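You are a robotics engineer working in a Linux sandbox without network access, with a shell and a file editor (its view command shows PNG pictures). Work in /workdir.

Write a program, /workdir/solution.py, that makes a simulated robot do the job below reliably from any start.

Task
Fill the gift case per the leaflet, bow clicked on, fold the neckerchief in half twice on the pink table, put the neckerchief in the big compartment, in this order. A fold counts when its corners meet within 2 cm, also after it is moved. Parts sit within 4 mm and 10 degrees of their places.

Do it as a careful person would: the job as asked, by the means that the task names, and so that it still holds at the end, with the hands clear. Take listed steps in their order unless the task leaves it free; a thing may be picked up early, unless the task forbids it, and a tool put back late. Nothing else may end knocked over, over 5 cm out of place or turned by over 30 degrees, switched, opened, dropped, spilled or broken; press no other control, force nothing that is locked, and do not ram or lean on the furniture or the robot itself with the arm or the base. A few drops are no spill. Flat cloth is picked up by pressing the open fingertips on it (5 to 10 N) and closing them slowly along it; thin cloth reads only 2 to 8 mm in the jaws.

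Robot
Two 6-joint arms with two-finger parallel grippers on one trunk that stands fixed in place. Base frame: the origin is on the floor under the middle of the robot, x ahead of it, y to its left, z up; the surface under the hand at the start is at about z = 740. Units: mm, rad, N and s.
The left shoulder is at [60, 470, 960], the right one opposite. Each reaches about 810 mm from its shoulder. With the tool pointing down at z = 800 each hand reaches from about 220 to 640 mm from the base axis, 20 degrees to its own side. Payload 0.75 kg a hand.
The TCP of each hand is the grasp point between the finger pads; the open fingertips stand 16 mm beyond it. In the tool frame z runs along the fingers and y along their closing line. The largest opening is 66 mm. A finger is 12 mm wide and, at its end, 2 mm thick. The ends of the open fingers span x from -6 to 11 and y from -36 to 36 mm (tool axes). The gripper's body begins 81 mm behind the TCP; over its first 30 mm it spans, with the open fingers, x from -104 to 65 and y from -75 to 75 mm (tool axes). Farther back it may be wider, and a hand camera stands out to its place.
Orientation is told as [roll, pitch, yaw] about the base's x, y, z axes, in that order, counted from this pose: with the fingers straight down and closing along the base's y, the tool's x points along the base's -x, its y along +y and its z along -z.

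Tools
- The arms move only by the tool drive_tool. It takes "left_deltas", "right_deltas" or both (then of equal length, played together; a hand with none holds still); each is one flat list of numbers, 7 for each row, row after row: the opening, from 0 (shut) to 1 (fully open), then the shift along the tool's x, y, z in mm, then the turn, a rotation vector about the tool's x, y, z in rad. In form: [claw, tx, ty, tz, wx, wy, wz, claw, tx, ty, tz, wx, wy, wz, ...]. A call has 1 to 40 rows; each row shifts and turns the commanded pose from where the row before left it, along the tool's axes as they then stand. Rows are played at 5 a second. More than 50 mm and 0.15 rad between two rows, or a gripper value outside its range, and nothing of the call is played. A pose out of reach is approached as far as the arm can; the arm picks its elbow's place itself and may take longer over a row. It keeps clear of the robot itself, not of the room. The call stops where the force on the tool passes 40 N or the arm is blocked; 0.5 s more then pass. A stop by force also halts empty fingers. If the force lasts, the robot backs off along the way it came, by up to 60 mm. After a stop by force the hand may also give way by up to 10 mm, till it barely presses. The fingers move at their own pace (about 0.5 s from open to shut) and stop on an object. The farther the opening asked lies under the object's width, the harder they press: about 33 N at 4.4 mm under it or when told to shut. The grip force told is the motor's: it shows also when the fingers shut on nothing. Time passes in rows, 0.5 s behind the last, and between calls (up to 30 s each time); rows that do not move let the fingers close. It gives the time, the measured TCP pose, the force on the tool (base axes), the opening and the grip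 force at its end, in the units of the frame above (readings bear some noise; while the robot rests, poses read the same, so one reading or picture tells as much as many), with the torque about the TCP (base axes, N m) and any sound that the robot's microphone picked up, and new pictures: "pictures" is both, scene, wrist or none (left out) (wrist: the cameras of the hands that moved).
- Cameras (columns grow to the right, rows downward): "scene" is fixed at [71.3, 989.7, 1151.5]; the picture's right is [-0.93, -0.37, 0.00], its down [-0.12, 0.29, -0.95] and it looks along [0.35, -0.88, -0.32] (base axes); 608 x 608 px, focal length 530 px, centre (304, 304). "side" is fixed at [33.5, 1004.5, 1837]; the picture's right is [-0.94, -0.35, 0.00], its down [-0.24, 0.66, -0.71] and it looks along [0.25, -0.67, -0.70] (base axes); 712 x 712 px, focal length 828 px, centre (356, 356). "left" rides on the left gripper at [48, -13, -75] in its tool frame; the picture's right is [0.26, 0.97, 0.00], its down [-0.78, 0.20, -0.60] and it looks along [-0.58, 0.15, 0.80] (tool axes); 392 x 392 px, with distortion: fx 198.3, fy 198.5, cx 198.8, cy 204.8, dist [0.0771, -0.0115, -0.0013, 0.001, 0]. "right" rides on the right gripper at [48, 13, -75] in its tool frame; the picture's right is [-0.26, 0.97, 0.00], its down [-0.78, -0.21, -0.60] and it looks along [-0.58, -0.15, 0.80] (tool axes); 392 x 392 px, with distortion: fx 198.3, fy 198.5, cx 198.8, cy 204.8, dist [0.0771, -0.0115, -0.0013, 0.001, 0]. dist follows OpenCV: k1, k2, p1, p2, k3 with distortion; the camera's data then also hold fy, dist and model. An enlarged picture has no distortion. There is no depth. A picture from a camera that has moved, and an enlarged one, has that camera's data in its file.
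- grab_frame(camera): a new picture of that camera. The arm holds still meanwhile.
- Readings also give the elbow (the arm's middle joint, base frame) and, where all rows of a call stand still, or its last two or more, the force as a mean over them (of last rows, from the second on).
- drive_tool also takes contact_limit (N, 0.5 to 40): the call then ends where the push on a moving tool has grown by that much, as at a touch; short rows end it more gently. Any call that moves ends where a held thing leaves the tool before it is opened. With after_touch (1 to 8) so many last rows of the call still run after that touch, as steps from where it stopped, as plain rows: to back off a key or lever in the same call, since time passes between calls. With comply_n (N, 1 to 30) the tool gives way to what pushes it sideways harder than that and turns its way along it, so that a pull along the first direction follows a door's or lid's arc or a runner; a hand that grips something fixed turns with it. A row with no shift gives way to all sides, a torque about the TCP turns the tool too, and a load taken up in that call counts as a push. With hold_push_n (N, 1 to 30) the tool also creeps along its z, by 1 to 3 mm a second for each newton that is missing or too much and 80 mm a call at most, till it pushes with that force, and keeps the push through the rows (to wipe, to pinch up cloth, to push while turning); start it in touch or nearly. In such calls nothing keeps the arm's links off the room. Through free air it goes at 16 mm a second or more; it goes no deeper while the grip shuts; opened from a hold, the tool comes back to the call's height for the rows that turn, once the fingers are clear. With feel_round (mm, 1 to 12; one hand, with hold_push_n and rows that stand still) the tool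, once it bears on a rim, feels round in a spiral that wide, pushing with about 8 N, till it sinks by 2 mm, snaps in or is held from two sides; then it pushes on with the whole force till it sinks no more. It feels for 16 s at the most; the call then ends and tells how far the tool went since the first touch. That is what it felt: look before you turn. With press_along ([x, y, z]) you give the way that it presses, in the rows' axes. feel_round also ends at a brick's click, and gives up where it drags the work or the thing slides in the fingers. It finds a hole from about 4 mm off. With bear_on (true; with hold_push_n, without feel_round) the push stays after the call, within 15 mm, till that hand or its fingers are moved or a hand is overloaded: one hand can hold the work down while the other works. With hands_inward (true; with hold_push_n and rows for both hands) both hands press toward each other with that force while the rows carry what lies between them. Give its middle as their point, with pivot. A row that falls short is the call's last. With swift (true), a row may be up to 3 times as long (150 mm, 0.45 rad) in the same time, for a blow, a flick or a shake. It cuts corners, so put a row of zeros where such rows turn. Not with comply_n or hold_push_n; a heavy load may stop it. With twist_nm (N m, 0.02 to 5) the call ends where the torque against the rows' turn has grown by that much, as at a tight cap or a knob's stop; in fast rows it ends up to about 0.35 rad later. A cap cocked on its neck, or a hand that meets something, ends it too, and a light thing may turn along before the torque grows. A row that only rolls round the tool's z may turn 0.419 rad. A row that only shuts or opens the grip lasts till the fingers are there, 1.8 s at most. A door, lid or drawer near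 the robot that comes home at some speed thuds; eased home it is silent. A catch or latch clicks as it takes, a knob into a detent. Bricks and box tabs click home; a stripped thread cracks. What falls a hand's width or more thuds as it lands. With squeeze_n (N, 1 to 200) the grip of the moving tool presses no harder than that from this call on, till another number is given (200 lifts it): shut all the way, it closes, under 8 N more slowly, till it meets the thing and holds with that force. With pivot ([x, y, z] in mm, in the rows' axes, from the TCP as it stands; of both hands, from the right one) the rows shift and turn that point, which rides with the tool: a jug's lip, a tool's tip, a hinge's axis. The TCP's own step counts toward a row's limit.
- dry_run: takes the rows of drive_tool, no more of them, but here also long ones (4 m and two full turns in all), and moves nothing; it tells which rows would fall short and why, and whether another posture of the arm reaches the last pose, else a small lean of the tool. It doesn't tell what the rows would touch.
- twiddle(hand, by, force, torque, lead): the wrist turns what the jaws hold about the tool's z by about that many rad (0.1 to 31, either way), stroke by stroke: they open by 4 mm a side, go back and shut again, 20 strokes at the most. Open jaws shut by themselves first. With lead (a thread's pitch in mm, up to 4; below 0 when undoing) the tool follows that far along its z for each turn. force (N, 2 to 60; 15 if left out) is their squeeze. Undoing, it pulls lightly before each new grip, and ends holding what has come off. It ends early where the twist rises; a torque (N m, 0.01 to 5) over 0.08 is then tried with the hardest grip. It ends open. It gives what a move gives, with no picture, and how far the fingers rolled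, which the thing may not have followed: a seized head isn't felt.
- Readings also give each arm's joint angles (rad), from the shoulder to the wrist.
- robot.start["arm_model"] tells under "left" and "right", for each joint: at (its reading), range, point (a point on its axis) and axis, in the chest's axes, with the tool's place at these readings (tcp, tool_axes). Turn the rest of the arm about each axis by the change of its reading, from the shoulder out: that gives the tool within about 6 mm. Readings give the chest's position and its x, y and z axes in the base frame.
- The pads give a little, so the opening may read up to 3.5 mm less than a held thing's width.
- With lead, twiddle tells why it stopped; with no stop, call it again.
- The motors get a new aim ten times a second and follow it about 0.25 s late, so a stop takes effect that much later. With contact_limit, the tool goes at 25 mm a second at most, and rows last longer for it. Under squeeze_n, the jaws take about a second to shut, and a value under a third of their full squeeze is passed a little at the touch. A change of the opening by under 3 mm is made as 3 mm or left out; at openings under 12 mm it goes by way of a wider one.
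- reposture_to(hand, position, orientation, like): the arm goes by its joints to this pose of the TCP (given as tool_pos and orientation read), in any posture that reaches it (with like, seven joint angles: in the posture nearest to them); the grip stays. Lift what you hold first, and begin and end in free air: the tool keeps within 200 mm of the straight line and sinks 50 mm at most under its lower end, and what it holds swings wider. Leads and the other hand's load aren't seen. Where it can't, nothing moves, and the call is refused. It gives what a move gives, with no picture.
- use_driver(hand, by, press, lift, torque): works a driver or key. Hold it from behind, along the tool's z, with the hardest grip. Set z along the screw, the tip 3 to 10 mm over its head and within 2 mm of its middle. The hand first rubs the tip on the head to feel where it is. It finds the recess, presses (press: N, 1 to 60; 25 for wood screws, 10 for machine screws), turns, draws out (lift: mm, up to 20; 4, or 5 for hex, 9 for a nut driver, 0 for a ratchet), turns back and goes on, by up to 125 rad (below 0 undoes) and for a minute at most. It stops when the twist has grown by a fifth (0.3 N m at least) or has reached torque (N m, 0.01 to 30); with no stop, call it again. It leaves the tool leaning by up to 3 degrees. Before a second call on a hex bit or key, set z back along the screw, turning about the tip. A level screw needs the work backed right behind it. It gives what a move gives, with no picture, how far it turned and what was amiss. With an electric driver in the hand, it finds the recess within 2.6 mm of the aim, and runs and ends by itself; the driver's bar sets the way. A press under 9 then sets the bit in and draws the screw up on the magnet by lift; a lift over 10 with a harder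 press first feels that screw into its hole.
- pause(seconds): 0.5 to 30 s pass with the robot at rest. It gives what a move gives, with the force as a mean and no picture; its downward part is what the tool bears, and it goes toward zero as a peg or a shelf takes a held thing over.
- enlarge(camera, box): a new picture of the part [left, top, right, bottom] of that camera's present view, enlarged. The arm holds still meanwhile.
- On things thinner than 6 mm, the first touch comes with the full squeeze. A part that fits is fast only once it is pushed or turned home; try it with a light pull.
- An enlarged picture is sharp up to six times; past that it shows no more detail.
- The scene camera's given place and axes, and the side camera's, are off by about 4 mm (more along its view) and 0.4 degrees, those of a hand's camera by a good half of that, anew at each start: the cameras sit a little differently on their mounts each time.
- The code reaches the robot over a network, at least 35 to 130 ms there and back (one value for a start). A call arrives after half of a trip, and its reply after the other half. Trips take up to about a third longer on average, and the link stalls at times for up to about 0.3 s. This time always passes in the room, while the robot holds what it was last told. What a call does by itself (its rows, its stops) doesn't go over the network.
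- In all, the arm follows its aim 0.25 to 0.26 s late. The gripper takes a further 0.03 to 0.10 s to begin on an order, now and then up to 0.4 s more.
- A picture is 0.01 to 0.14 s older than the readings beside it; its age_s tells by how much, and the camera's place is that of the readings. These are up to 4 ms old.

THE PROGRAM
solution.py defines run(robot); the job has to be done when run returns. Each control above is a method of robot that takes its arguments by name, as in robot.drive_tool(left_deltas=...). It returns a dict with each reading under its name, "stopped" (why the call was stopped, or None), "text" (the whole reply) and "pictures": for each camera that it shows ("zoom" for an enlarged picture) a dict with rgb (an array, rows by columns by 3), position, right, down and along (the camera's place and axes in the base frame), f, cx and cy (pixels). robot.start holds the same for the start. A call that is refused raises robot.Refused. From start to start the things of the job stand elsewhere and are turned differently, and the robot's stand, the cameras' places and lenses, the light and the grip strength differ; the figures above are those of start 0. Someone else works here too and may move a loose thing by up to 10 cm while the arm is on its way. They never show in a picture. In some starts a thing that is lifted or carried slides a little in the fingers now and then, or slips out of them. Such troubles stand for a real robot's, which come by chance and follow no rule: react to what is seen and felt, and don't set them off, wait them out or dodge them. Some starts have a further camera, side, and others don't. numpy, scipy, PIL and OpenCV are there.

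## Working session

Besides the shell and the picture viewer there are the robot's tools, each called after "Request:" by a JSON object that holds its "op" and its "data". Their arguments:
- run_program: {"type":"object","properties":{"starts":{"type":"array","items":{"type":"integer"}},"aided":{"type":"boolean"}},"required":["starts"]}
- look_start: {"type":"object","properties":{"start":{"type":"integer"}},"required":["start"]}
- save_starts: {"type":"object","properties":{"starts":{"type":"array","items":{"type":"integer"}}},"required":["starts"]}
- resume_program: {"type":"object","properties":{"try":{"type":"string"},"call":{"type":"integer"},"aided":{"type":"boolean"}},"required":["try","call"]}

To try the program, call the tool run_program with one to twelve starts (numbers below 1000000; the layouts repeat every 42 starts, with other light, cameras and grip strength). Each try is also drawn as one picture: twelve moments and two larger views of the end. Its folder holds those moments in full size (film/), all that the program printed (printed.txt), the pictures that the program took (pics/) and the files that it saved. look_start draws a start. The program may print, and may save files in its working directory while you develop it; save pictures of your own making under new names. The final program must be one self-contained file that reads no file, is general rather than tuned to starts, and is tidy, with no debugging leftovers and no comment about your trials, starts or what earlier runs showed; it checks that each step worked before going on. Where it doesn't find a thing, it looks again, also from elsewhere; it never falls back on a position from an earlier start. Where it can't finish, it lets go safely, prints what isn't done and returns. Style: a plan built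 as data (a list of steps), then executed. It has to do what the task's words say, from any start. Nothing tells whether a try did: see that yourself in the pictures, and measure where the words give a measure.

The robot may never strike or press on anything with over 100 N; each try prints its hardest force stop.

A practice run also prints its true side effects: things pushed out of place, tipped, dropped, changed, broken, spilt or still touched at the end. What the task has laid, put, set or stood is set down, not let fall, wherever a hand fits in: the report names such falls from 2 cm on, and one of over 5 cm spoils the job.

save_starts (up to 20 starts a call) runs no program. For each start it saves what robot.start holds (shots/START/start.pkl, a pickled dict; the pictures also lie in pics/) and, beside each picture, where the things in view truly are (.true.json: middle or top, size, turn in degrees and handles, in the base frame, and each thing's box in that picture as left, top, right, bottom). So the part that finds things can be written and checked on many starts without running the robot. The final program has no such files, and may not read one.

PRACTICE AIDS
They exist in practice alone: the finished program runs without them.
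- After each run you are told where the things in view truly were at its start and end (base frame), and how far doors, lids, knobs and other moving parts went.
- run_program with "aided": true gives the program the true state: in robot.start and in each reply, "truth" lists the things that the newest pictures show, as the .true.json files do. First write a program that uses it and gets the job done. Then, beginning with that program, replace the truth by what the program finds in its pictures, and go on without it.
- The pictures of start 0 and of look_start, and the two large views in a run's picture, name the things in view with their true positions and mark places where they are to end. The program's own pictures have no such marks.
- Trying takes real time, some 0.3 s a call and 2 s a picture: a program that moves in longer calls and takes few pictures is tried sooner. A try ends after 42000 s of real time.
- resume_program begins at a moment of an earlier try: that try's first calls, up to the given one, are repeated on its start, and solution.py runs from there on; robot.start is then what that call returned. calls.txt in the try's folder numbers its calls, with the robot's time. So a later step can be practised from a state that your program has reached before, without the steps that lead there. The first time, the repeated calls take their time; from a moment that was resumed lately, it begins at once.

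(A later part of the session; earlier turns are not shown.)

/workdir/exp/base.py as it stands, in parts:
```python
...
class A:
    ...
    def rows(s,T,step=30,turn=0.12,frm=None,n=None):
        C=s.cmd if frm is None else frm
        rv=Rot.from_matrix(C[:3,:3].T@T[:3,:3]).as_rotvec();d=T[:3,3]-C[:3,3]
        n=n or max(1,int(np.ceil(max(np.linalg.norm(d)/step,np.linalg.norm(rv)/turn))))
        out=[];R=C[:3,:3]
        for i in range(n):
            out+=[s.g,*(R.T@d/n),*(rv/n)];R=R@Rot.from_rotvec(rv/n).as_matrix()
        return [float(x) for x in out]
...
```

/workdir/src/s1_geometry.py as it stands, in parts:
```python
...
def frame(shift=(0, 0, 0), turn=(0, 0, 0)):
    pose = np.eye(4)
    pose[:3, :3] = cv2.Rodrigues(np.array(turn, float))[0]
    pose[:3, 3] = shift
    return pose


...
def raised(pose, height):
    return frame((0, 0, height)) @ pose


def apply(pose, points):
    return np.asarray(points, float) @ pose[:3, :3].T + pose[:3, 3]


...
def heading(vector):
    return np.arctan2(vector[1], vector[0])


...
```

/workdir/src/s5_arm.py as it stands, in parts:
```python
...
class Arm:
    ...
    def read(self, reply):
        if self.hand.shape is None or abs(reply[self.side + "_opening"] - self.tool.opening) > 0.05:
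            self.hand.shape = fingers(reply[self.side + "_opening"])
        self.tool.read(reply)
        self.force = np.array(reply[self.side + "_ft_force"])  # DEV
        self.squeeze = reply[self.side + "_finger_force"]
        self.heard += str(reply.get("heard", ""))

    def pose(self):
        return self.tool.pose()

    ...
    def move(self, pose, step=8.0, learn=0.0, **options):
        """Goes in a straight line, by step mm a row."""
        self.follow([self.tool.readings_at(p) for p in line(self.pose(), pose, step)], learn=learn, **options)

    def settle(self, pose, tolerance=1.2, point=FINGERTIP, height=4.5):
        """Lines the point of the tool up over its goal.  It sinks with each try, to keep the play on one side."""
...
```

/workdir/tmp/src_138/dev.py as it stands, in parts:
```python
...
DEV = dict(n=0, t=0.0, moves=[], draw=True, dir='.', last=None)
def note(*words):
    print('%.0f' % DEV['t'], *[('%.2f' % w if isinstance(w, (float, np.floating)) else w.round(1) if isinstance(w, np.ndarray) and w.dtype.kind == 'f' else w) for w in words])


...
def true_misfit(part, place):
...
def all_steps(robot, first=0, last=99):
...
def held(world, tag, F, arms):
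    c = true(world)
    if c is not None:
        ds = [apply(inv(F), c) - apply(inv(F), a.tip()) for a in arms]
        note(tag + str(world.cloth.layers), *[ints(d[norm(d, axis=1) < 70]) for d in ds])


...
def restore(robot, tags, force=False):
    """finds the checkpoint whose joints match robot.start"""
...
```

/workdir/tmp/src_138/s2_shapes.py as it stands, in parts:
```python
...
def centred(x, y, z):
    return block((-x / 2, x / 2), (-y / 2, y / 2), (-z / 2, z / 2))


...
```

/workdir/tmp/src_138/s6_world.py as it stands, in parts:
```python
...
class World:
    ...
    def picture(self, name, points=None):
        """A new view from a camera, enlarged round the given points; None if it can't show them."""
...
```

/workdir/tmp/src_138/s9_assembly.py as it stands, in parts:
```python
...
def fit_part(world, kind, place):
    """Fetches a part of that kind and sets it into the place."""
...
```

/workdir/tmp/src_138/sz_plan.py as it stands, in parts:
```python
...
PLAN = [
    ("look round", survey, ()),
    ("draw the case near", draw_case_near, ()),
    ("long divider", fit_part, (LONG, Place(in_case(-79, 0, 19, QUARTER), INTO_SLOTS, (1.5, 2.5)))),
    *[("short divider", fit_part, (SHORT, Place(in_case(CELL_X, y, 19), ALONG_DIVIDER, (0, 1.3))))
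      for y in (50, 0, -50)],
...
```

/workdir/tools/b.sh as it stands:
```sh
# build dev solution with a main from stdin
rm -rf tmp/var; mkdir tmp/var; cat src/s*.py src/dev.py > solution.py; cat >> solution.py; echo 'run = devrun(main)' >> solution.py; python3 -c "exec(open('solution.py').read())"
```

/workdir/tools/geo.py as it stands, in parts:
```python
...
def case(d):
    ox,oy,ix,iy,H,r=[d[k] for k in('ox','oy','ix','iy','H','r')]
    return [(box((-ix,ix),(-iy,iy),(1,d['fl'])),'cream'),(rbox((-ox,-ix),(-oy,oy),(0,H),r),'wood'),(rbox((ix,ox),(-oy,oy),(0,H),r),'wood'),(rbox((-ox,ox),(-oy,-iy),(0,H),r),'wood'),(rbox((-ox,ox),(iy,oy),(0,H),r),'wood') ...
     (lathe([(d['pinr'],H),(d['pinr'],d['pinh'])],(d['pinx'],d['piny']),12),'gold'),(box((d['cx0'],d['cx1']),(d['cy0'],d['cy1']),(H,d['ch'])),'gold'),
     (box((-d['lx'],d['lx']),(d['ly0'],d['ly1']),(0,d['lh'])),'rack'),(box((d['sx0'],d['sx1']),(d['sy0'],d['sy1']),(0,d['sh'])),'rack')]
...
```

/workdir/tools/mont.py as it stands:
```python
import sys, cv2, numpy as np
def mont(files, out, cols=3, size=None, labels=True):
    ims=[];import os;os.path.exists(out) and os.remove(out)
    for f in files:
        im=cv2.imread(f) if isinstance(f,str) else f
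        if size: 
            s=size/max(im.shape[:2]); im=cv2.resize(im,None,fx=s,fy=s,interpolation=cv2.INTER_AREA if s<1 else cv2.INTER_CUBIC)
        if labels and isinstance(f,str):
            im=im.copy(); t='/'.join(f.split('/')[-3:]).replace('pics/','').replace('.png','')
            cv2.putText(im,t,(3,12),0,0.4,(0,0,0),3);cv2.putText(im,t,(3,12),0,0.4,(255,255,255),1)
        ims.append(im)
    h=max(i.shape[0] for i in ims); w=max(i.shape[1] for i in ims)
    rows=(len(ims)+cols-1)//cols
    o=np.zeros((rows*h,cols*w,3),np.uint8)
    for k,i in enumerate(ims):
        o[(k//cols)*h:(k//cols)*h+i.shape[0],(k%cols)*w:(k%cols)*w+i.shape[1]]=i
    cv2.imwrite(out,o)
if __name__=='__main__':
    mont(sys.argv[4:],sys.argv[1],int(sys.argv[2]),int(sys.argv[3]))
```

Request:
{"op": "run_program", "data": {"starts": [38,39,40,41]}}

```text
start 38: the program ran to its end; ended at 772 s after 550 calls; force stops 0; side effects: none; picture: runs/141_start38/film.png
truly, at the start (base frame, mm): long divider middle [415.0, 202.0, 765.0], turned 0.0 degrees; short divider middle [285.0, 333.0, 765.0], turned -90.0 degrees; short divider middle [285.0, 297.0, 765.0], turned -90.0 degrees; short divider middle [285.0, 261.0, 765.0], turned -90.0 degrees; greeting card middle [285.0, 369.0, 767.0], turned 0.0 degrees; soap box middle [455.0, 257.0, 779.0], turned 106.0 degrees; rose water bottle middle [532.0, 290.0, 785.0], turned -42.0 degrees; amber oil bottle middle [574.0, 199.0, 785.0], turned 153.0 degrees; incense box middle [459.0, 359.0, 779.0], turned 161.0 degrees; red bow middle [559.0, 398.0, 752.0], turned 24.0 degrees; neckerchief middle [394.0, -302.0, 740.0], its own corners [[208.0, -150.0, 740.0], [242.0, -488.0, 740.0], [580.0, -454.0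, 740.0], [546.0, -116.0, 740.0]], 100% lying open; pink table top [580.0, -70.0, 740.0], turned -90.0 degrees; big compartment top [447.0, 45.0, 746.0], turned -90.0 degrees; gift case middle [415.0, 45.0, 765.0], turned -90.0 degrees; gift case leaflet middle [748.0, 76.0, 873.0], turned -80.0 degrees
truly, at the end (base frame, mm): long divider middle [318.0, 60.0, 765.0], turned -90.0 degrees; short divider middle [290.0, 9.0, 765.0], turned -90.0 degrees; short divider middle [289.0, 60.0, 765.0], turned -90.0 degrees; short divider middle [289.0, 110.0, 765.0], turned -89.0 degrees; greeting card middle [536.0, 1.0, 799.0], turned 90.0 degrees; soap box middle [289.0, 134.0, 785.0], turned 0.0 degrees; rose water bottle middle [289.0, 85.0, 791.0], turned -87.0 degrees; amber oil bottle middle [289.0, 33.0, 791.0], turned 112.0 degrees; incense box middle [290.0, -16.0, 785.0], turned 91.0 degrees; red bow middle [535.0, 61.0, 788.0], turned 1.0 degrees; neckerchief middle [423.0, 62.0, 750.0], its own corners [[365.0, -12.0, 752.0], [374.0, -12.0, 748.0], [376.0, -9.0, 748.0], [369.0, -11.0, 746.0]], 19% lying open; pink table top [580.0, -70.0, 740.0], turned -90.0 degrees; big compartment top [428.0, 61.0, 746.0], turned -90.0 degrees; gift case middle [397.0, 60.0, 765.0], turned -90.0 degrees; gift case leaflet middle [748.0, 76.0, 873.0], turned -80.0 degrees

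start 39: the program ran to its end; ended at 774 s after 537 calls; force stops 0; side effects: none; picture: runs/141_start39/film.png
truly, at the start (base frame, mm): long divider middle [638.0, 354.0, 759.0], turned -96.0 degrees; short divider middle [285.0, 333.0, 765.0], turned -90.0 degrees; short divider middle [285.0, 297.0, 765.0], turned -90.0 degrees; short divider middle [285.0, 261.0, 765.0], turned -90.0 degrees; greeting card middle [285.0, 369.0, 767.0], turned 0.0 degrees; soap box middle [358.0, 476.0, 779.0], turned -132.0 degrees; rose water bottle middle [401.0, 377.0, 785.0], turned -62.0 degrees; amber oil bottle middle [575.0, 203.0, 785.0], turned 8.0 degrees; incense box middle [561.0, 333.0, 779.0], turned -42.0 degrees; red bow middle [552.0, 415.0, 752.0], turned 105.0 degrees; neckerchief middle [456.0, -298.0, 740.0], its own corners [[270.0, -145.0, 740.0], [303.0, -484.0, 740.0], [641.0, -451.0, 740.0], [609.0, -113.0, 740.0]], 100% lying open; pink table top [580.0, -70.0, 740.0], turned -90.0 degrees; big compartment top [447.0, 45.0, 746.0], turned -90.0 degrees; gift case middle [415.0, 45.0, 765.0], turned -90.0 degrees; gift case leaflet middle [714.0, -26.0, 873.0], turned -91.0 degrees
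truly, at the end (base frame, mm): long divider middle [317.0, 65.0, 765.0], turned 90.0 degrees; short divider middle [288.0, 14.0, 765.0], turned -89.0 degrees; short divider middle [288.0, 64.0, 765.0], turned -90.0 degrees; short divider middle [287.0, 114.0, 765.0], turned -89.0 degrees; greeting card middle [535.0, 4.0, 799.0], turned 90.0 degrees; soap box middle [288.0, 141.0, 785.0], turned 91.0 degrees; rose water bottle middle [287.0, 90.0, 791.0], turned -107.0 degrees; amber oil bottle middle [288.0, 40.0, 791.0], turned -22.0 degrees; incense box middle [287.0, -10.0, 785.0], turned -90.0 degrees; red bow middle [534.0, 65.0, 788.0], turned 46.0 degrees; neckerchief middle [419.0, 64.0, 749.0], its own corners [[372.0, -10.0, 746.0], [359.0, -8.0, 747.0], [357.0, -4.0, 750.0], [363.0, -8.0, 746.0]], 20% lying open; pink table top [580.0, -70.0, 740.0], turned -90.0 degrees; big compartment top [427.0, 65.0, 746.0], turned -90.0 degrees; gift case middle [396.0, 65.0, 765.0], turned -90.0 degrees; gift case leaflet middle [714.0, -26.0, 873.0], turned -91.0 degrees

start 40: the program ran to its end; ended at 1039 s after 755 calls; force stops 0; side effects: none; picture: runs/141_start40/film.png
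truly, at the start (base frame, mm): long divider middle [415.0, 202.0, 765.0], turned 0.0 degrees; short divider middle [285.0, 333.0, 765.0], turned -90.0 degrees; short divider middle [285.0, 297.0, 765.0], turned -90.0 degrees; short divider middle [285.0, 261.0, 765.0], turned -90.0 degrees; greeting card middle [285.0, 369.0, 767.0], turned 0.0 degrees; soap box middle [504.0, 491.0, 779.0], turned -81.0 degrees; rose water bottle middle [700.0, 309.0, 785.0], turned -21.0 degrees; amber oil bottle middle [632.0, 225.0, 785.0], turned 95.0 degrees; incense box middle [584.0, 353.0, 779.0], turned 23.0 degrees; red bow middle [457.0, 330.0, 752.0], turned -5.0 degrees; neckerchief middle [389.0, -314.0, 740.0], its own corners [[210.0, -153.0, 740.0], [228.0, -493.0, 740.0], [568.0, -475.0, 740.0], [550.0, -135.0, 740.0]], 100% lying open; pink table top [580.0, -70.0, 740.0], turned -90.0 degrees; big compartment top [447.0, 45.0, 746.0], turned -90.0 degrees; gift case middle [415.0, 45.0, 765.0], turned -90.0 degrees
truly, at the end (base frame, mm): long divider middle [317.0, 64.0, 765.0], turned -90.0 degrees; short divider middle [288.0, 14.0, 765.0], turned -89.0 degrees; short divider middle [287.0, 64.0, 765.0], turned -90.0 degrees; short divider middle [287.0, 114.0, 765.0], turned -89.0 degrees; greeting card middle [534.0, 5.0, 799.0], turned 90.0 degrees; soap box middle [288.0, 140.0, 785.0], turned -180.0 degrees; rose water bottle middle [288.0, 89.0, 791.0], turned -97.0 degrees; amber oil bottle middle [288.0, 39.0, 791.0], turned 76.0 degrees; incense box middle [288.0, -10.0, 785.0], turned -90.0 degrees; red bow middle [534.0, 64.0, 788.0], turned -90.0 degrees; neckerchief middle [417.0, 59.0, 749.0], its own corners [[346.0, -7.0, 746.0],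 [352.0, -14.0, 751.0], [362.0, -13.0, 751.0], [359.0, -7.0, 746.0]], 21% lying open; big compartment top [427.0, 64.0, 746.0], turned -90.0 degrees; gift case middle [396.0, 64.0, 765.0], turned -90.0 degrees; gift case leaflet middle [737.0, -44.0, 873.0], turned -95.0 degrees

start 41: the program ran to its end; ended at 763 s after 534 calls; force stops 0; side effects: none; picture: runs/141_start41/film.png
truly, at the start (base frame, mm): long divider middle [335.0, 482.0, 759.0], turned -178.0 degrees; short divider middle [285.0, 333.0, 765.0], turned -90.0 degrees; short divider middle [285.0, 297.0, 765.0], turned -90.0 degrees; short divider middle [285.0, 261.0, 765.0], turned -90.0 degrees; greeting card middle [285.0, 369.0, 767.0], turned 0.0 degrees; soap box middle [568.0, 221.0, 779.0], turned 179.0 degrees; rose water bottle middle [604.0, 389.0, 785.0], turned 69.0 degrees; amber oil bottle middle [420.0, 316.0, 785.0], turned -68.0 degrees; incense box middle [535.0, 325.0, 779.0], turned -177.0 degrees; red bow middle [436.0, 383.0, 752.0], turned 24.0 degrees; neckerchief middle [454.0, -292.0, 740.0], its own corners [[264.0, -145.0, 740.0], [307.0, -482.0, 740.0], [644.0, -439.0, 740.0], [601.0, -102.0, 740.0]], 100% lying open; pink table top [580.0, -70.0, 740.0], turned -90.0 degrees; big compartment top [447.0, 45.0, 746.0], turned -90.0 degrees; gift case middle [415.0, 45.0, 765.0], turned -90.0 degrees
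truly, at the end (base frame, mm): long divider middle [318.0, 62.0, 765.0], turned 90.0 degrees; short divider middle [289.0, 12.0, 765.0], turned -89.0 degrees; short divider middle [289.0, 62.0, 765.0], turned -90.0 degrees; short divider middle [288.0, 112.0, 765.0], turned -89.0 degrees; greeting card middle [536.0, 4.0, 799.0], turned 90.0 degrees; soap box middle [289.0, 137.0, 785.0], turned 90.0 degrees; rose water bottle middle [289.0, 86.0, 791.0], turned 13.0 degrees; amber oil bottle middle [290.0, 37.0, 791.0], turned -113.0 degrees; incense box middle [290.0, -14.0, 785.0], turned 90.0 degrees; red bow middle [535.0, 63.0, 788.0], turned 91.0 degrees; neckerchief middle [418.0, 55.0, 750.0], its own corners [[344.0, -7.0, 746.0], [357.0, -22.0, 749.0], [352.0, -10.0, 754.0], [352.0, -10.0, 746.0]], 20% lying open; pink table top [580.0, -70.0, 740.0], turned -90.0 degrees; big compartment top [428.0, 63.0, 746.0], turned -90.0 degrees; gift case middle [397.0, 63.0, 765.0], turned -90.0 degrees; gift case leaflet middle [755.0, -18.0, 873.0], turned -101.0 degrees
```

```bash
cd /workdir; grep -E "TROUBLE|RETRY|FAILED|Error|STOP|COVER" runs/141_*/out.txt | cut -c1-200; python3 tmp/gap.py | grep ^141
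```

```text
runs/141_start38/out.txt:488 COVER1 [0,-16] False
runs/141_start38/out.txt:628 COVER2 [-5,0] False
runs/141_start39/out.txt:182 RETRY short divider
runs/141_start39/out.txt:499 COVER1 [4,4] False
runs/141_start39/out.txt:630 COVER2 [-3,-3] False
runs/141_start40/out.txt:100 RETRY long divider
runs/141_start40/out.txt:112 RETRY long divider
runs/141_start40/out.txt:124 RETRY long divider
runs/141_start40/out.txt:136 RETRY long divider
runs/141_start40/out.txt:147 RETRY long divider
runs/141_start40/out.txt:149 TROUBLE it does not go in
runs/141_start40/out.txt:193 RETRY long divider
runs/141_start40/out.txt:205 RETRY long divider
runs/141_start40/out.txt:217 RETRY long divider
runs/141_start40/out.txt:229 RETRY long divider
runs/141_start40/out.txt:241 RETRY long divider
runs/141_start40/out.txt:243 TROUBLE it does not go in
runs/141_start40/out.txt:523 TROUBLE it does not sit right
runs/141_start40/out.txt:630 TROUBLE it has been moved
runs/141_start40/out.txt:751 COVER1 [2,-2] False
runs/141_start40/out.txt:886 COVER2 [0,-2] False
runs/141_start41/out.txt:488 COVER1 [2,2] False
runs/141_start41/out.txt:618 COVER2 [-1,1] False
```

```bash
cd /workdir && sed -n 83,275p runs/141_start40/out.txt | grep -E "take|gripped|entered|misfit|held|SEATED|down|candidate gift" | cut -c1-110 | awk 'NR<24 || NR>78'; cat src/s2_shapes.py | sed -n 124,127p
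```

```text
84 gripped 3.90 33.10 [-2.   0.9  2.8]
92 candidate gift case [398.4  67.2 740. ] -0.00 0.87
92 held [-0.7 -0.1  0.2 -0.3  0.  -0.1]
100 entered [0.6 0.2 0.2] [ 1.  -3.2  0.5]
100 candidate gift case [398.4  67.3 740. ] -0.00 0.84
100 held [-0.2 -0.1 -1.4 -0.4  3.9 -0.2]
100 misfit [ 0.4  0.6 22.9] 3.88
103 candidate gift case [398.3  67.3 740. ] -0.00 0.87
103 held [ 0.1 -0.1 -1.5 -0.4  4.  -0.2]
112 entered [ 0.1 -0.7 -0.9] [ 2.4 -5.5  1.7]
112 candidate gift case [398.4  67.4 740. ] -0.00 0.83
112 held [ 0.2 -0.1 -3.3 -0.4  8.8 -0.2]
112 misfit [-0.  -0.6 21.7] 4.64
116 candidate gift case [398.3  67.5 740. ] -0.00 0.89
116 held [ 0.7 -0.1 -3.4 -0.4  8.9 -0.3]
124 entered [0.2 0.2 0.7] [ 2.2 -2.2  0.5]
124 candidate gift case [398.3  67.4 740. ] -0.00 0.83
124 held [ 0.6 -0.1 -4.8 -0.4 12.7 -0.2]
124 misfit [ 0.1  0.4 23.1] 3.90
128 candidate gift case [398.2  67.5 740. ] -0.00 0.90
128 held [ 0.9 -0.1 -5.  -0.4 12.8 -0.2]
136 entered [0.1 0.2 0.9] [ 1.  -0.7  0. ]
136 candidate gift case [398.3  67.4 740. ] -0.00 0.85
256 held [ 1.1 -0.1 -8.9 -0.4 21.1 -0.1]
256 misfit [-1.  -0.2  5.2] 0.49
258 down [ 0.8  0.4 -0.4] [-2.2  1.4  3.4] 
261 candidate gift case [398.1  67.5 740. ] -0.00 0.83
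261 SEATED long  True [ 0.6  0.5 -0.2] 0.17 true None
261 take long divider left [-34.6  37.1  89.9   0.2  53.  -34.7] 0.15
264 candidate gift case [398.1  67.8 740. ] -0.00 0.88
267 candidate gift case [398.   67.5 740. ] -0.00 0.85
270 gripped 3.90 32.90 [0.8 0.1 1.8]
278 candidate gift case [398.3  67.5 740. ] -0.00 0.85
278 held [-0.2 -0.1  0.  -0.3 -0.1 -0.2]
288 entered [ 0.6 -1.2  0.5] [ 1.3 -3.  -0.5]
288 candidate gift case [398.5  67.2 740. ] -0.00 0.86
288 held [-0.2 -0.1  0.2 -0.3 -0.  -0.2]
288 misfit [ 0.5 -0.9 21.3] 0.19
290 down [ 1.  -1.4  0.5] [-0.8 -0.3  3.2] 
293 candidate gift case [399.2  66.4 740. ] -0.00 0.82
293 SEATED long  True [ 0.2 -0.7 -0.1] 0.45 true None
297 take short divider left [-41.5  16.5 129.2   0.   34.3 -41.4] 0.00
302 candidate gift case [399.1  66.8 740. ] -0.00 0.92
305 candidate gift case [399.3  66.5 740. ] -0.00 0.72
309 gripped 2.70 33.00 [ 1.4 -1.2  3.1]
314 candidate gift case [399.1  66.5 740. ] -0.00 0.78
314 held [-0.1 -0.1 -0.3 -0.1 -0.1 -0. ]
327 entered [ 0.3 -1.3  0.5] [ 0.  -0.6  1.7]
327 candidate gift case [399.7  66.1 740. ] -0.00 0.78
327 held [-0.  -0.1 -0.3 -0.1 -0.4  0. ]
327 misfit [ 0.3 -0.4 21.6] 0.80
330 down [-0.3 -0.9  0.3] [-1.3  3.2  6.1] 
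333 candidate gift case [400.   65.5 740. ] -0.00 0.76
333 SEATED short True [-0.2 -0.8 -0.3] 0.61 true None
337 take short divider left [-36.2  13.9 134.1   0.   32.1 -36.3] 0.00
340 candidate gift case [399.9  65.7 740. ] -0.00 0.93
342 candidate gift case [400.2  64.2 740. ] -0.00 0.88
             + [(block((-135, -131), (y + 2.4 * s, y + 5.4 * s), (FLOOR, 34)), "wood")
                for y in (-50, 0, 50) for s in (1, -1)]
             + [(block((-79 + 2.9 * s, -79 + 5.9 * s), (96 * end, 100 * end), (FLOOR, 34)), "wood")
                for end in (1, -1) for s in (1, -1)])
```

```bash
cd /workdir && cat > tools/ins.py <<'E'
import glob,re,sys,numpy as np
name=sys.argv[1]; rows=[]
for d in sorted(glob.glob('runs/*_start*')):
    if int(d[5:8])<int(sys.argv[2]): continue
    try: t=open(d+'/out.txt').read()
    except: continue
    for s in t.split('STEP ')[1:]:
        if not s.startswith(name): continue
        for m in re.finditer(r'held \[([^\]]*)\]\n(?:\d+ ERR \D+\[([^\]]*)\].*\n)?(?:.*settle.*\n)\d+ entered \[([^\]]*)\].*\n(?:.*candidate.*\n)*(?:\d+ held \[([^\]]*)\]\n(?:.*ERR.*\n)?\d+ misfit \[([^\]]*)\] (\S+)\n)?((?:.*(?:down|push).*\n)*)\d+ (\w+)',s):
            v=[np.array(g.split(),float) if g else None for g in m.groups()[:5]]
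            rows.append((d[5:],m.group(8)=='RETRY',v,m.group(6),m.group(7).count('\n')))
ok=np.array([r[2][4] for r in rows if not r[1] and r[2][4] is not None]); print(name,'ok',len(ok),ok.mean(0).round(1),ok.std(0).round(1))
for d,bad,v,a,n in rows:
    if bad: print(d,'err',v[1],'miss',v[2],'misfit',v[4],a,'turn',None if v[3] is None else (v[3]-v[0])[3:5].round(1),n)
E
python3 tools/ins.py 'long div' 60 | cut -c1-130 | head -32; python3 tools/ins.py 'bow' 100 | cut -c1-130; grep -n "^RIM\|RIM =" src/*.py
```

```text
long div ok 38 [-0.1 -0.  19. ] [0.5 0.5 3.4]
064_start53 err [ 1.3 -1.7  1.5] miss [ 0.4 -0.1  0.7] misfit [-0.  -0.6 23.3] 4.79 turn [-0.1  4.6] 0
103_start30 err [ 0.1 -0.7  0.7] miss [-0.4  1.7  4.8] misfit None None turn None 0
103_start30 err [0.3 0.4 0.9] miss [-0.4  2.6  3.9] misfit [-0.3  3.9 23.8] 3.97 turn [ 0.  -3.2] 0
103_start72 err [ 0.  -0.6  1.3] miss [-0.7  1.5  2.9] misfit [-1.2  3.5 23.3] 3.96 turn [ 0.  -3.5] 0
103_start72 err [0.1 0.4 0.9] miss [-1.4  0.8  0.7] misfit [-1.6  3.4 20.6] 5.45 turn [ 0.1 -5.3] 0
105_start56 err [1.  1.5 0.9] miss [ 1.5 -1.6 -0.3] misfit [ 1.3 -3.7 18.1] 7.47 turn [-0.1 -6.9] 0
105_start56 err [-0.2  1.   0.2] miss [-0.2 -2.3  2.4] misfit [ 0.  -4.1 21.4] 5.61 turn [ 0.  -5.2] 0
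105_start56 err [0.4 0.7 0.4] miss [ 1.  -2.3  1.9] misfit [ 0.9 -3.8 20.5] 6.13 turn [ 0.1 -5.5] 0
125_start86 err [1.4 0.2 1.5] miss [ 0.7 -0.6 -2.9] misfit [ 0.2 -0.4 18.8] 2.41 turn [0.  2.4] 0
128_start89 err [ 1.1 -0.5 -0.1] miss [ 0.7  2.  -1.1] misfit [ 1.   2.  21.2] 4.98 turn [-0.1  4.8] 0
137_start105 err [ 0.7 -0.3 -0.2] miss [1.  0.8 0.1] misfit [ 0.8  1.2 23. ] 4.28 turn [0.  4.3] 0
137_start105 err [ 0.4 -0.1 -0.3] miss [ 0.5 -0.4  0.1] misfit [ 0.3  0.1 22.9] 4.16 turn [0.  4.1] 0
137_start87 err [-0.2  0.3 -0.5] miss [-0.2  1.5 -2. ] misfit [-0.6  1.4 20.9] 4.67 turn [0.  4.5] 0
137_start88 err [-0.2 -1.1 -0.1] miss [ 0.1 -0.2  2.1] misfit [-0.3  0.  24.3] 3.29 turn [0.  3.5] 0
137_start98 err [ 0.5 -1.   0.8] miss [ 2.5 -2.5  1.6] misfit [ 2.5 -3.8 20.4] 6.07 turn [ 0.1 -5.6] 0
141_start40 err None miss [0.6 0.2 0.2] misfit [ 0.4  0.6 22.9] 3.88 turn [-0.1  3.9] 0
141_start40 err None miss [ 0.1 -0.7 -0.9] misfit [-0.  -0.6 21.7] 4.64 turn [0.  4.8] 0
141_start40 err None miss [0.2 0.2 0.7] misfit [ 0.1  0.4 23.1] 3.90 turn [0.  3.8] 0
141_start40 err None miss [0.1 0.2 0.9] misfit [-0.1  0.5 23.3] 3.72 turn [0.  3.7] 0
141_start40 err None miss [-0.3 -1.1  0.1] misfit [-0.4 -0.8 22.8] 3.98 turn [0.  4.2] 0
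141_start40 err None miss [ 0.4  0.3 -1. ] misfit [ 0.5  0.9 21.9] 4.60 turn [0.  4.5] 0
141_start40 err None miss [-0.2 -0.4 -0.2] misfit [-0.4  0.  22.6] 4.13 turn [0.  4.2] 0
141_start40 err None miss [0.3 0.7 0.1] misfit [ 0.1  0.9 22.8] 4.14 turn [0. 4.] 0
141_start40 err None miss [-0.   0.2  0.4] misfit [-0.3  0.2 23.1] 3.87 turn [0. 4.] 0
141_start40 err None miss [0.3 0.3 0.5] misfit [ 0.1  0.9 23.3] 3.96 turn [0. 4.] 0
bow ok 28 [ 0.3 -0.1  2.4] [0.3 0.4 1. ]
128_start103 err [-0.3 -0.6  0.5] miss [ 0.9 -1.5  7.2] misfit None None turn None 0
128_start103 err [-0.4  0.   0.4] miss [ 1.  -1.1  5.4] misfit None None turn None 0
128_start103 err [-0.1 -0.8  0.4] miss [ 1.5 -1.3  5.7] misfit None None turn None 0
128_start106 err [ 0.9  0.4 -0.1] miss [ 1.  -0.3  5.3] misfit None None turn None 0
128_start89 err [ 0.1 -1.1  0.2] miss [ 0.9 -0.8  5.5] misfit None None turn None 0
137_start105 err [ 0.2  0.7 -0.3] miss [ 0.6 -0.5  5.6] misfit None None turn None 0
137_start88 err [-1.1  1.1  1.9] miss [ 3.9 -1.1  7.6] misfit None None turn None 0
```

```bash
cd /workdir && grep -n "CHECKPOINT step2" runs/141_start40/out.txt runs/137_start105/out.txt runs/137_start87/out.txt; grep -n -B1 -A3 "RIM" src/s2_shapes.py | sed -n 1,12p | cut -c1-150; cat > tmp/ld.py <<'E'
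def main(robot):
    DEV.update(draw=False, checkpoints=False, shots=False)
    world, _ = restore(robot, '141_start40/cp_step2')
    mis = globals()['sight_held']; n = [0]
    def spy(world, arm, place):
        mis(world, arm, place); n[0] += 1
        note('TRUE', true_misfit(arm.held, place), 'yaw', np.degrees(heading((inv(place.pose(world)) @ arm.held.pose())[:, 0])))
        if n[0] == 2:
            for e in (1, -1):
                for c in world.fixed_cameras + ['left']:
                    v = world.picture(c, apply(world.case.pose(), centred(30, 30, 30) + (-79, 100 * e, 35)))
                    if v: cv2.imwrite('e%d%s.jpg' % (e, c), np.clip(v.rgb[..., ::-1] * 1.5, 0, 255).astype(np.uint8))
        if n[0] == 4: raise SystemError
    globals()['sight_held'] = spy
    fit_part(world, *PLAN[2][2])
E
sh tools/b.sh < tmp/ld.py
```

```text
runs/141_start40/out.txt:77:73 CHECKPOINT step2 40
runs/137_start105/out.txt:76:47 CHECKPOINT step2 30
runs/137_start87/out.txt:91:78 CHECKPOINT step2 40
117-# The case's frame lies on the table under its middle; x points to the wall with pin and clip.
118:FLOOR, RIM, PIN_X, CLIP_Y = 6.0, 36.0, 138.6, -60.0
119-CASE = Shape([(block((-135, 135), (-100, 100), (0, FLOOR)), "cream"),
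120:              (wall((-142, -135), (-107, 107), RIM, 2.5), "wood"), (wall((135, 142), (-107, 107), RIM, 2.5), "wood"),
121:              (wall((-142, 142), (-107, -100), RIM, 2.5), "wood"), (wall((-142, 142), (100, 107), RIM, 2.5), "wood"),
122:              (turned([(2.5, RIM), (2.5, 43), (1.5, 44)], (PIN_X, 0), 12), "gold"),
123:              (block((135, 142), (-89, -31), (RIM, 50)), "gold")]
124-             + [(block((-135, -131), (y + 2.4 * s, y + 5.4 * s), (FLOOR, 34)), "wood")
125-                for y in (-50, 0, 50) for s in (1, -1)]
126-             + [(block((-79 + 2.9 * s, -79 + 5.9 * s), (96 * end, 100 * end), (FLOOR, 34)), "wood")
```

Request:
{"op": "resume_program", "data": {"try": "141_start40", "call": 40, "aided": true}}

```text
start 40: the program ran to its end; ended at 113 s after 38 calls; force stops 0; side effects: wg long is still touched; picture: runs/142_start40/film.png
truly, at the start (base frame, mm): long divider middle [415.0, 202.0, 765.0], turned 0.0 degrees; short divider middle [285.0, 333.0, 765.0], turned -90.0 degrees; short divider middle [285.0, 297.0, 765.0], turned -90.0 degrees; short divider middle [285.0, 261.0, 765.0], turned -90.0 degrees; greeting card middle [285.0, 369.0, 767.0], turned 0.0 degrees; soap box middle [504.0, 491.0, 779.0], turned -81.0 degrees; rose water bottle middle [700.0, 309.0, 785.0], turned -21.0 degrees; amber oil bottle middle [632.0, 225.0, 785.0], turned 95.0 degrees; incense box middle [584.0, 353.0, 779.0], turned 23.0 degrees; red bow middle [457.0, 330.0, 752.0], turned -5.0 degrees; neckerchief middle [389.0, -314.0, 740.0], its own corners [[210.0, -153.0, 740.0], [228.0, -493.0, 740.0], [568.0, -475.0, 740.0], [550.0, -135.0, 740.0]], 100% lying open; pink table top [580.0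, -70.0, 740.0], turned -90.0 degrees; big compartment top [447.0, 45.0, 746.0], turned -90.0 degrees; gift case middle [415.0, 45.0, 765.0], turned -90.0 degrees
truly, at the end (base frame, mm): long divider middle [316.0, 66.0, 789.0], turned -90.0 degrees; short divider middle [285.0, 333.0, 765.0], turned -90.0 degrees; short divider middle [285.0, 297.0, 765.0], turned -90.0 degrees; short divider middle [285.0, 261.0, 765.0], turned -90.0 degrees; greeting card middle [285.0, 369.0, 767.0], turned 0.0 degrees; soap box middle [504.0, 491.0, 779.0], turned -81.0 degrees; rose water bottle middle [700.0, 309.0, 785.0], turned -21.0 degrees; amber oil bottle middle [632.0, 225.0, 785.0], turned 95.0 degrees; incense box middle [584.0, 353.0, 779.0], turned 23.0 degrees; red bow middle [457.0, 330.0, 752.0], turned -5.0 degrees; neckerchief middle [389.0, -314.0, 740.0], its own corners [[210.0, -153.0, 740.0], [228.0, -493.0, 740.0], [568.0, -475.0, 740.0], [550.0, -135.0, 740.0]], 100% lying open; pink table top [580.0, -70.0, 740.0], turned -90.0 degrees; big compartment top [427.0, 65.0, 746.0], turned -90.0 degrees; gift case middle [395.0, 65.0, 765.0], turned -90.0 degrees; gift case leaflet middle [737.0, -44.0, 873.0], turned -95.0 degrees
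```

```bash
cd /workdir && grep -E "TRUE|misfit|held|Trouble|SEATED" runs/142_*/out.txt | cut -c1-160; python3 tools/mont.py tmp/m.png 3 400 runs/142_*/e*.jpg
```

```text
91 held [-1.  -0.1  0.2 -0.3 -0.  -0. ]
91 TRUE [-2. -1. 44.] yaw -90.0 tilt 0 case [395.0, 65.0] -90.0 yaw 179.93
100 held [-0.7 -0.1 -1.4 -0.3  3.6 -0.1]
100 TRUE [ 0.  0. 24.] yaw -90.0 tilt 4 case [395.0, 65.0] -90.0 yaw -179.80
100 misfit [ 0.1 -0.4 23.8] 3.54
104 held [-0.6 -0.1 -1.3 -0.3  3.6 -0.1]
104 TRUE [ 0.  0. 46.] yaw -90.0 tilt 0 case [395.0, 65.0] -90.0 yaw -179.69
112 held [-0.3 -0.1 -2.7 -0.4  7.3 -0.2]
112 TRUE [ 0.  1. 24.] yaw -90.0 tilt 4 case [395.0, 65.0] -90.0 yaw -179.83
    sight_held(world, arm, place)
```

View /workdir/tmp/m.png

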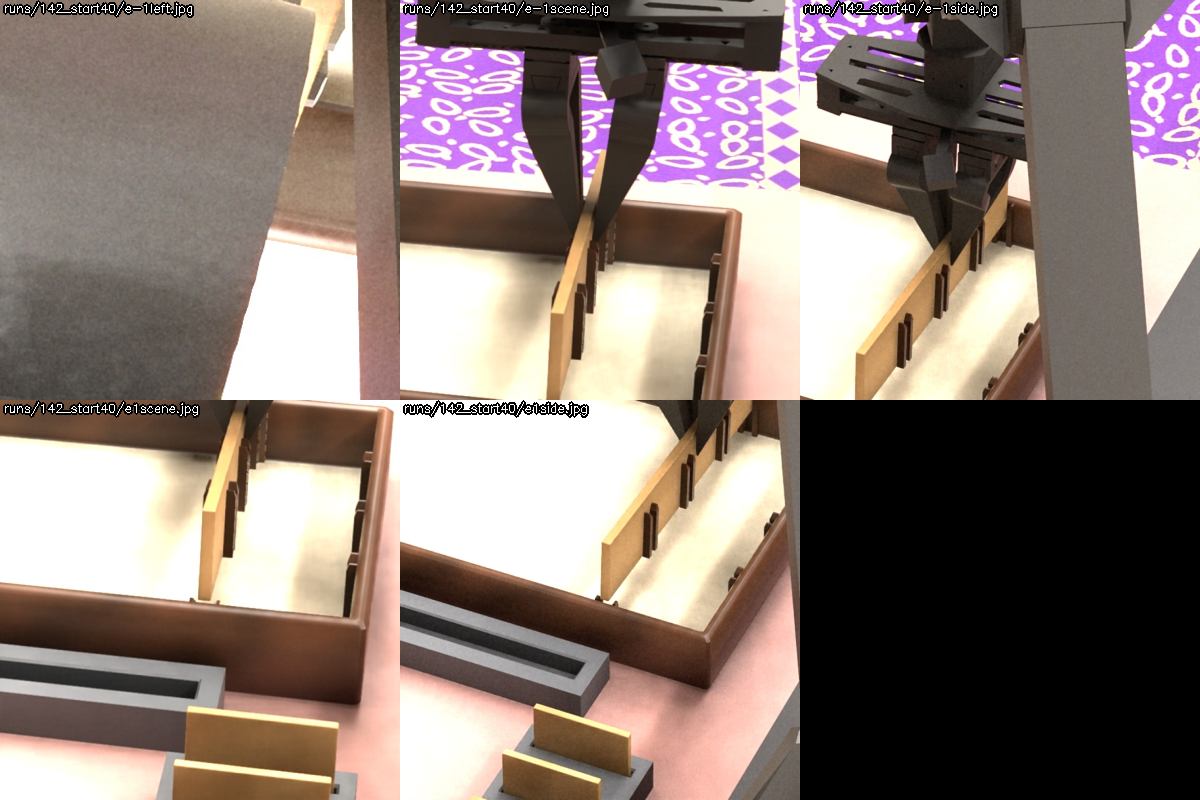

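```bash
cd /workdir && cat > tmp/ld2.py <<'E'
def main(robot):
    DEV.update(draw=False, checkpoints=False, shots=False)
    ins = globals()['insert']
    def many(world, arm, place):
        for n in range(16):
            place.stir = [(1.5, 1.2), (1.5, 0), (0.01, 0), (1.5, 2.5)][n % 4]
            ok = ins(world, arm, place)
            note('TRIAL', place.stir, ok)
            arm.move(raised(arm.pose(), 55), step=6)
            arm.move(frame((*world.dice.uniform(-30, 30, 2), 10)) @ arm.pose())
        raise SystemError
    globals()['insert'] = many
    all_steps(robot, 2, 3)
E
sh tools/b.sh < tmp/ld2.py
```

```text
(no output)
```

Request:
{"op": "run_program", "data": {"starts": [40,105,56,98]}}

```text
start 40: the program ran to its end; ended at 375 s after 257 calls; force stops 0; side effects: wg long is still touched; picture: runs/143_start40/film.png
truly, at the start (base frame, mm): long divider middle [415.0, 202.0, 765.0], turned 0.0 degrees; short divider middle [285.0, 333.0, 765.0], turned -90.0 degrees; short divider middle [285.0, 297.0, 765.0], turned -90.0 degrees; short divider middle [285.0, 261.0, 765.0], turned -90.0 degrees; greeting card middle [285.0, 369.0, 767.0], turned 0.0 degrees; soap box middle [504.0, 491.0, 779.0], turned -81.0 degrees; rose water bottle middle [700.0, 309.0, 785.0], turned -21.0 degrees; amber oil bottle middle [632.0, 225.0, 785.0], turned 95.0 degrees; incense box middle [584.0, 353.0, 779.0], turned 23.0 degrees; red bow middle [457.0, 330.0, 752.0], turned -5.0 degrees; neckerchief middle [389.0, -314.0, 740.0], its own corners [[210.0, -153.0, 740.0], [228.0, -493.0, 740.0], [568.0, -475.0, 740.0], [550.0, -135.0, 740.0]], 100% lying open; pink table top [580.0, -70.0, 740.0], turned -90.0 degrees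; big compartment top [447.0, 45.0, 746.0], turned -90.0 degrees; gift case middle [415.0, 45.0, 765.0], turned -90.0 degrees
truly, at the end (base frame, mm): long divider middle [314.0, 48.0, 861.0], turned -89.0 degrees; short divider middle [285.0, 333.0, 765.0], turned -90.0 degrees; short divider middle [285.0, 297.0, 765.0], turned -90.0 degrees; short divider middle [285.0, 261.0, 765.0], turned -90.0 degrees; greeting card middle [285.0, 369.0, 767.0], turned 0.0 degrees; soap box middle [504.0, 491.0, 779.0], turned -81.0 degrees; rose water bottle middle [700.0, 309.0, 785.0], turned -21.0 degrees; amber oil bottle middle [632.0, 225.0, 785.0], turned 95.0 degrees; incense box middle [584.0, 353.0, 779.0], turned 23.0 degrees; red bow middle [457.0, 330.0, 752.0], turned -5.0 degrees; neckerchief middle [389.0, -314.0, 740.0], its own corners [[210.0, -153.0, 740.0], [228.0, -493.0, 740.0], [568.0, -475.0, 740.0], [550.0, -135.0, 740.0]], 100% lying open; pink table top [580.0, -70.0, 740.0], turned -90.0 degrees; big compartment top [427.0, 68.0, 746.0], turned -90.0 degrees; gift case middle [395.0, 69.0, 765.0], turned -90.0 degrees; gift case leaflet middle [737.0, -44.0, 873.0], turned -95.0 degrees

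start 105: the program ran to its end; ended at 343 s after 242 calls; force stops 0; side effects: wg long is still touched; picture: runs/143_start105/film.png
truly, at the start (base frame, mm): long divider middle [330.0, 277.0, 759.0], turned 5.0 degrees; short divider middle [285.0, 383.0, 765.0], turned -90.0 degrees; short divider middle [285.0, 347.0, 765.0], turned -90.0 degrees; short divider middle [285.0, 311.0, 765.0], turned -90.0 degrees; greeting card middle [285.0, 419.0, 767.0], turned 0.0 degrees; soap box middle [527.0, 305.0, 779.0], turned -95.0 degrees; rose water bottle middle [595.0, 329.0, 785.0], turned 92.0 degrees; amber oil bottle middle [574.0, 458.0, 785.0], turned -176.0 degrees; incense box middle [556.0, 392.0, 779.0], turned 60.0 degrees; red bow middle [470.0, 395.0, 752.0], turned -157.0 degrees; neckerchief middle [376.0, -246.0, 740.0], its own corners [[205.0, -77.0, 740.0], [207.0, -417.0, 740.0], [547.0, -415.0, 740.0], [545.0, -75.0, 740.0]], 100% lying open; pink table top [580.0, -20.0, 740.0], turned -90.0 degrees; big compartment top [447.0, 95.0, 746.0], turned -90.0 degrees; gift case middle [415.0, 95.0, 765.0], turned -90.0 degrees
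truly, at the end (base frame, mm): long divider middle [357.0, 122.0, 828.0], turned -91.0 degrees; short divider middle [285.0, 383.0, 765.0], turned -90.0 degrees; short divider middle [285.0, 347.0, 765.0], turned -90.0 degrees; short divider middle [285.0, 311.0, 765.0], turned -90.0 degrees; greeting card middle [285.0, 419.0, 767.0], turned 0.0 degrees; soap box middle [527.0, 305.0, 779.0], turned -95.0 degrees; rose water bottle middle [595.0, 329.0, 785.0], turned 92.0 degrees; amber oil bottle middle [574.0, 458.0, 785.0], turned -176.0 degrees; incense box middle [556.0, 392.0, 779.0], turned 60.0 degrees; red bow middle [470.0, 395.0, 752.0], turned -157.0 degrees; neckerchief middle [376.0, -246.0, 740.0], its own corners [[205.0, -77.0, 740.0], [207.0, -417.0, 740.0], [547.0, -415.0, 740.0], [545.0, -75.0, 740.0]], 100% lying open; pink table top [580.0, -20.0, 740.0], turned -90.0 degrees; big compartment top [444.0, 98.0, 746.0], turned -91.0 degrees; gift case middle [413.0, 98.0, 765.0], turned -91.0 degrees; gift case leaflet middle [790.0, 73.0, 873.0], turned -79.0 degrees

start 56: the program ran to its end; ended at 409 s after 265 calls; force stops 0; side effects: wg long is still touched; picture: runs/143_start56/film.png
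truly, at the start (base frame, mm): long divider middle [572.0, 318.0, 759.0], turned 133.0 degrees; short divider middle [285.0, 333.0, 765.0], turned -90.0 degrees; short divider middle [285.0, 297.0, 765.0], turned -90.0 degrees; short divider middle [285.0, 261.0, 765.0], turned -90.0 degrees; greeting card middle [285.0, 369.0, 767.0], turned 0.0 degrees; soap box middle [258.0, 213.0, 779.0], turned -171.0 degrees; rose water bottle middle [377.0, 393.0, 785.0], turned 156.0 degrees; amber oil bottle middle [630.0, 460.0, 785.0], turned -175.0 degrees; incense box middle [473.0, 514.0, 779.0], turned 95.0 degrees; red bow middle [447.0, 396.0, 752.0], turned 163.0 degrees; neckerchief middle [394.0, -317.0, 740.0], its own corners [[233.0, -138.0, 740.0], [215.0, -478.0, 740.0], [555.0, -496.0, 740.0], [573.0, -156.0, 740.0]], 100% lying open; pink table top [580.0, -70.0, 740.0], turned -90.0 degrees; big compartment top [447.0, 45.0, 746.0], turned -90.0 degrees; gift case middle [415.0, 45.0, 765.0], turned -90.0 degrees; gift case leaflet middle [769.0, 128.0, 873.0], turned -89.0 degrees
truly, at the end (base frame, mm): long divider middle [299.0, 67.0, 829.0], turned -90.0 degrees; short divider middle [285.0, 333.0, 765.0], turned -90.0 degrees; short divider middle [285.0, 297.0, 765.0], turned -90.0 degrees; short divider middle [285.0, 261.0, 765.0], turned -90.0 degrees; greeting card middle [285.0, 369.0, 767.0], turned 0.0 degrees; soap box middle [258.0, 213.0, 779.0], turned -171.0 degrees; rose water bottle middle [377.0, 393.0, 785.0], turned 156.0 degrees; amber oil bottle middle [630.0, 460.0, 785.0], turned -175.0 degrees; incense box middle [473.0, 514.0, 779.0], turned 95.0 degrees; red bow middle [447.0, 396.0, 752.0], turned 163.0 degrees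; neckerchief middle [394.0, -317.0, 740.0], its own corners [[233.0, -138.0, 740.0], [215.0, -478.0, 740.0], [555.0, -496.0, 740.0], [573.0, -156.0, 740.0]], 100% lying open; pink table top [580.0, -70.0, 740.0], turned -90.0 degrees; big compartment top [426.0, 65.0, 746.0], turned -90.0 degrees; gift case middle [395.0, 65.0, 765.0], turned -90.0 degrees

start 98: the program ran to its end; ended at 380 s after 273 calls; force stops 0; side effects: wg long is still touched; picture: runs/143_start98/film.png
truly, at the start (base frame, mm): long divider middle [572.0, 318.0, 759.0], turned 133.0 degrees; short divider middle [285.0, 333.0, 765.0], turned -90.0 degrees; short divider middle [285.0, 297.0, 765.0], turned -90.0 degrees; short divider middle [285.0, 261.0, 765.0], turned -90.0 degrees; greeting card middle [285.0, 369.0, 767.0], turned 0.0 degrees; soap box middle [258.0, 213.0, 779.0], turned -171.0 degrees; rose water bottle middle [377.0, 393.0, 785.0], turned 156.0 degrees; amber oil bottle middle [630.0, 460.0, 785.0], turned -175.0 degrees; incense box middle [473.0, 514.0, 779.0], turned 95.0 degrees; red bow middle [447.0, 396.0, 752.0], turned 163.0 degrees; neckerchief middle [394.0, -317.0, 740.0], its own corners [[233.0, -138.0, 740.0], [215.0, -478.0, 740.0], [555.0, -496.0, 740.0], [573.0, -156.0, 740.0]], 100% lying open; pink table top [580.0, -70.0, 740.0], turned -90.0 degrees; big compartment top [447.0, 45.0, 746.0], turned -90.0 degrees; gift case middle [415.0, 45.0, 765.0], turned -90.0 degrees; gift case leaflet middle [769.0, 128.0, 873.0], turned -89.0 degrees
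truly, at the end (base frame, mm): long divider middle [339.0, 80.0, 826.0], turned 90.0 degrees; short divider middle [285.0, 333.0, 765.0], turned -90.0 degrees; short divider middle [285.0, 297.0, 765.0], turned -90.0 degrees; short divider middle [285.0, 261.0, 765.0], turned -90.0 degrees; greeting card middle [285.0, 369.0, 767.0], turned 0.0 degrees; soap box middle [258.0, 213.0, 779.0], turned -171.0 degrees; rose water bottle middle [377.0, 393.0, 785.0], turned 156.0 degrees; amber oil bottle middle [630.0, 460.0, 785.0], turned -175.0 degrees; incense box middle [473.0, 514.0, 779.0], turned 95.0 degrees; red bow middle [447.0, 396.0, 752.0], turned 163.0 degrees; neckerchief middle [394.0, -317.0, 740.0], its own corners [[233.0, -138.0, 740.0], [215.0, -478.0, 740.0], [555.0, -496.0, 740.0], [573.0, -156.0, 740.0]], 100% lying open; pink table top [580.0, -70.0, 740.0], turned -90.0 degrees; big compartment top [425.0, 68.0, 746.0], turned -90.0 degrees; gift case middle [394.0, 68.0, 765.0], turned -90.0 degrees; gift case leaflet middle [769.0, 128.0, 873.0], turned -89.0 degrees
```

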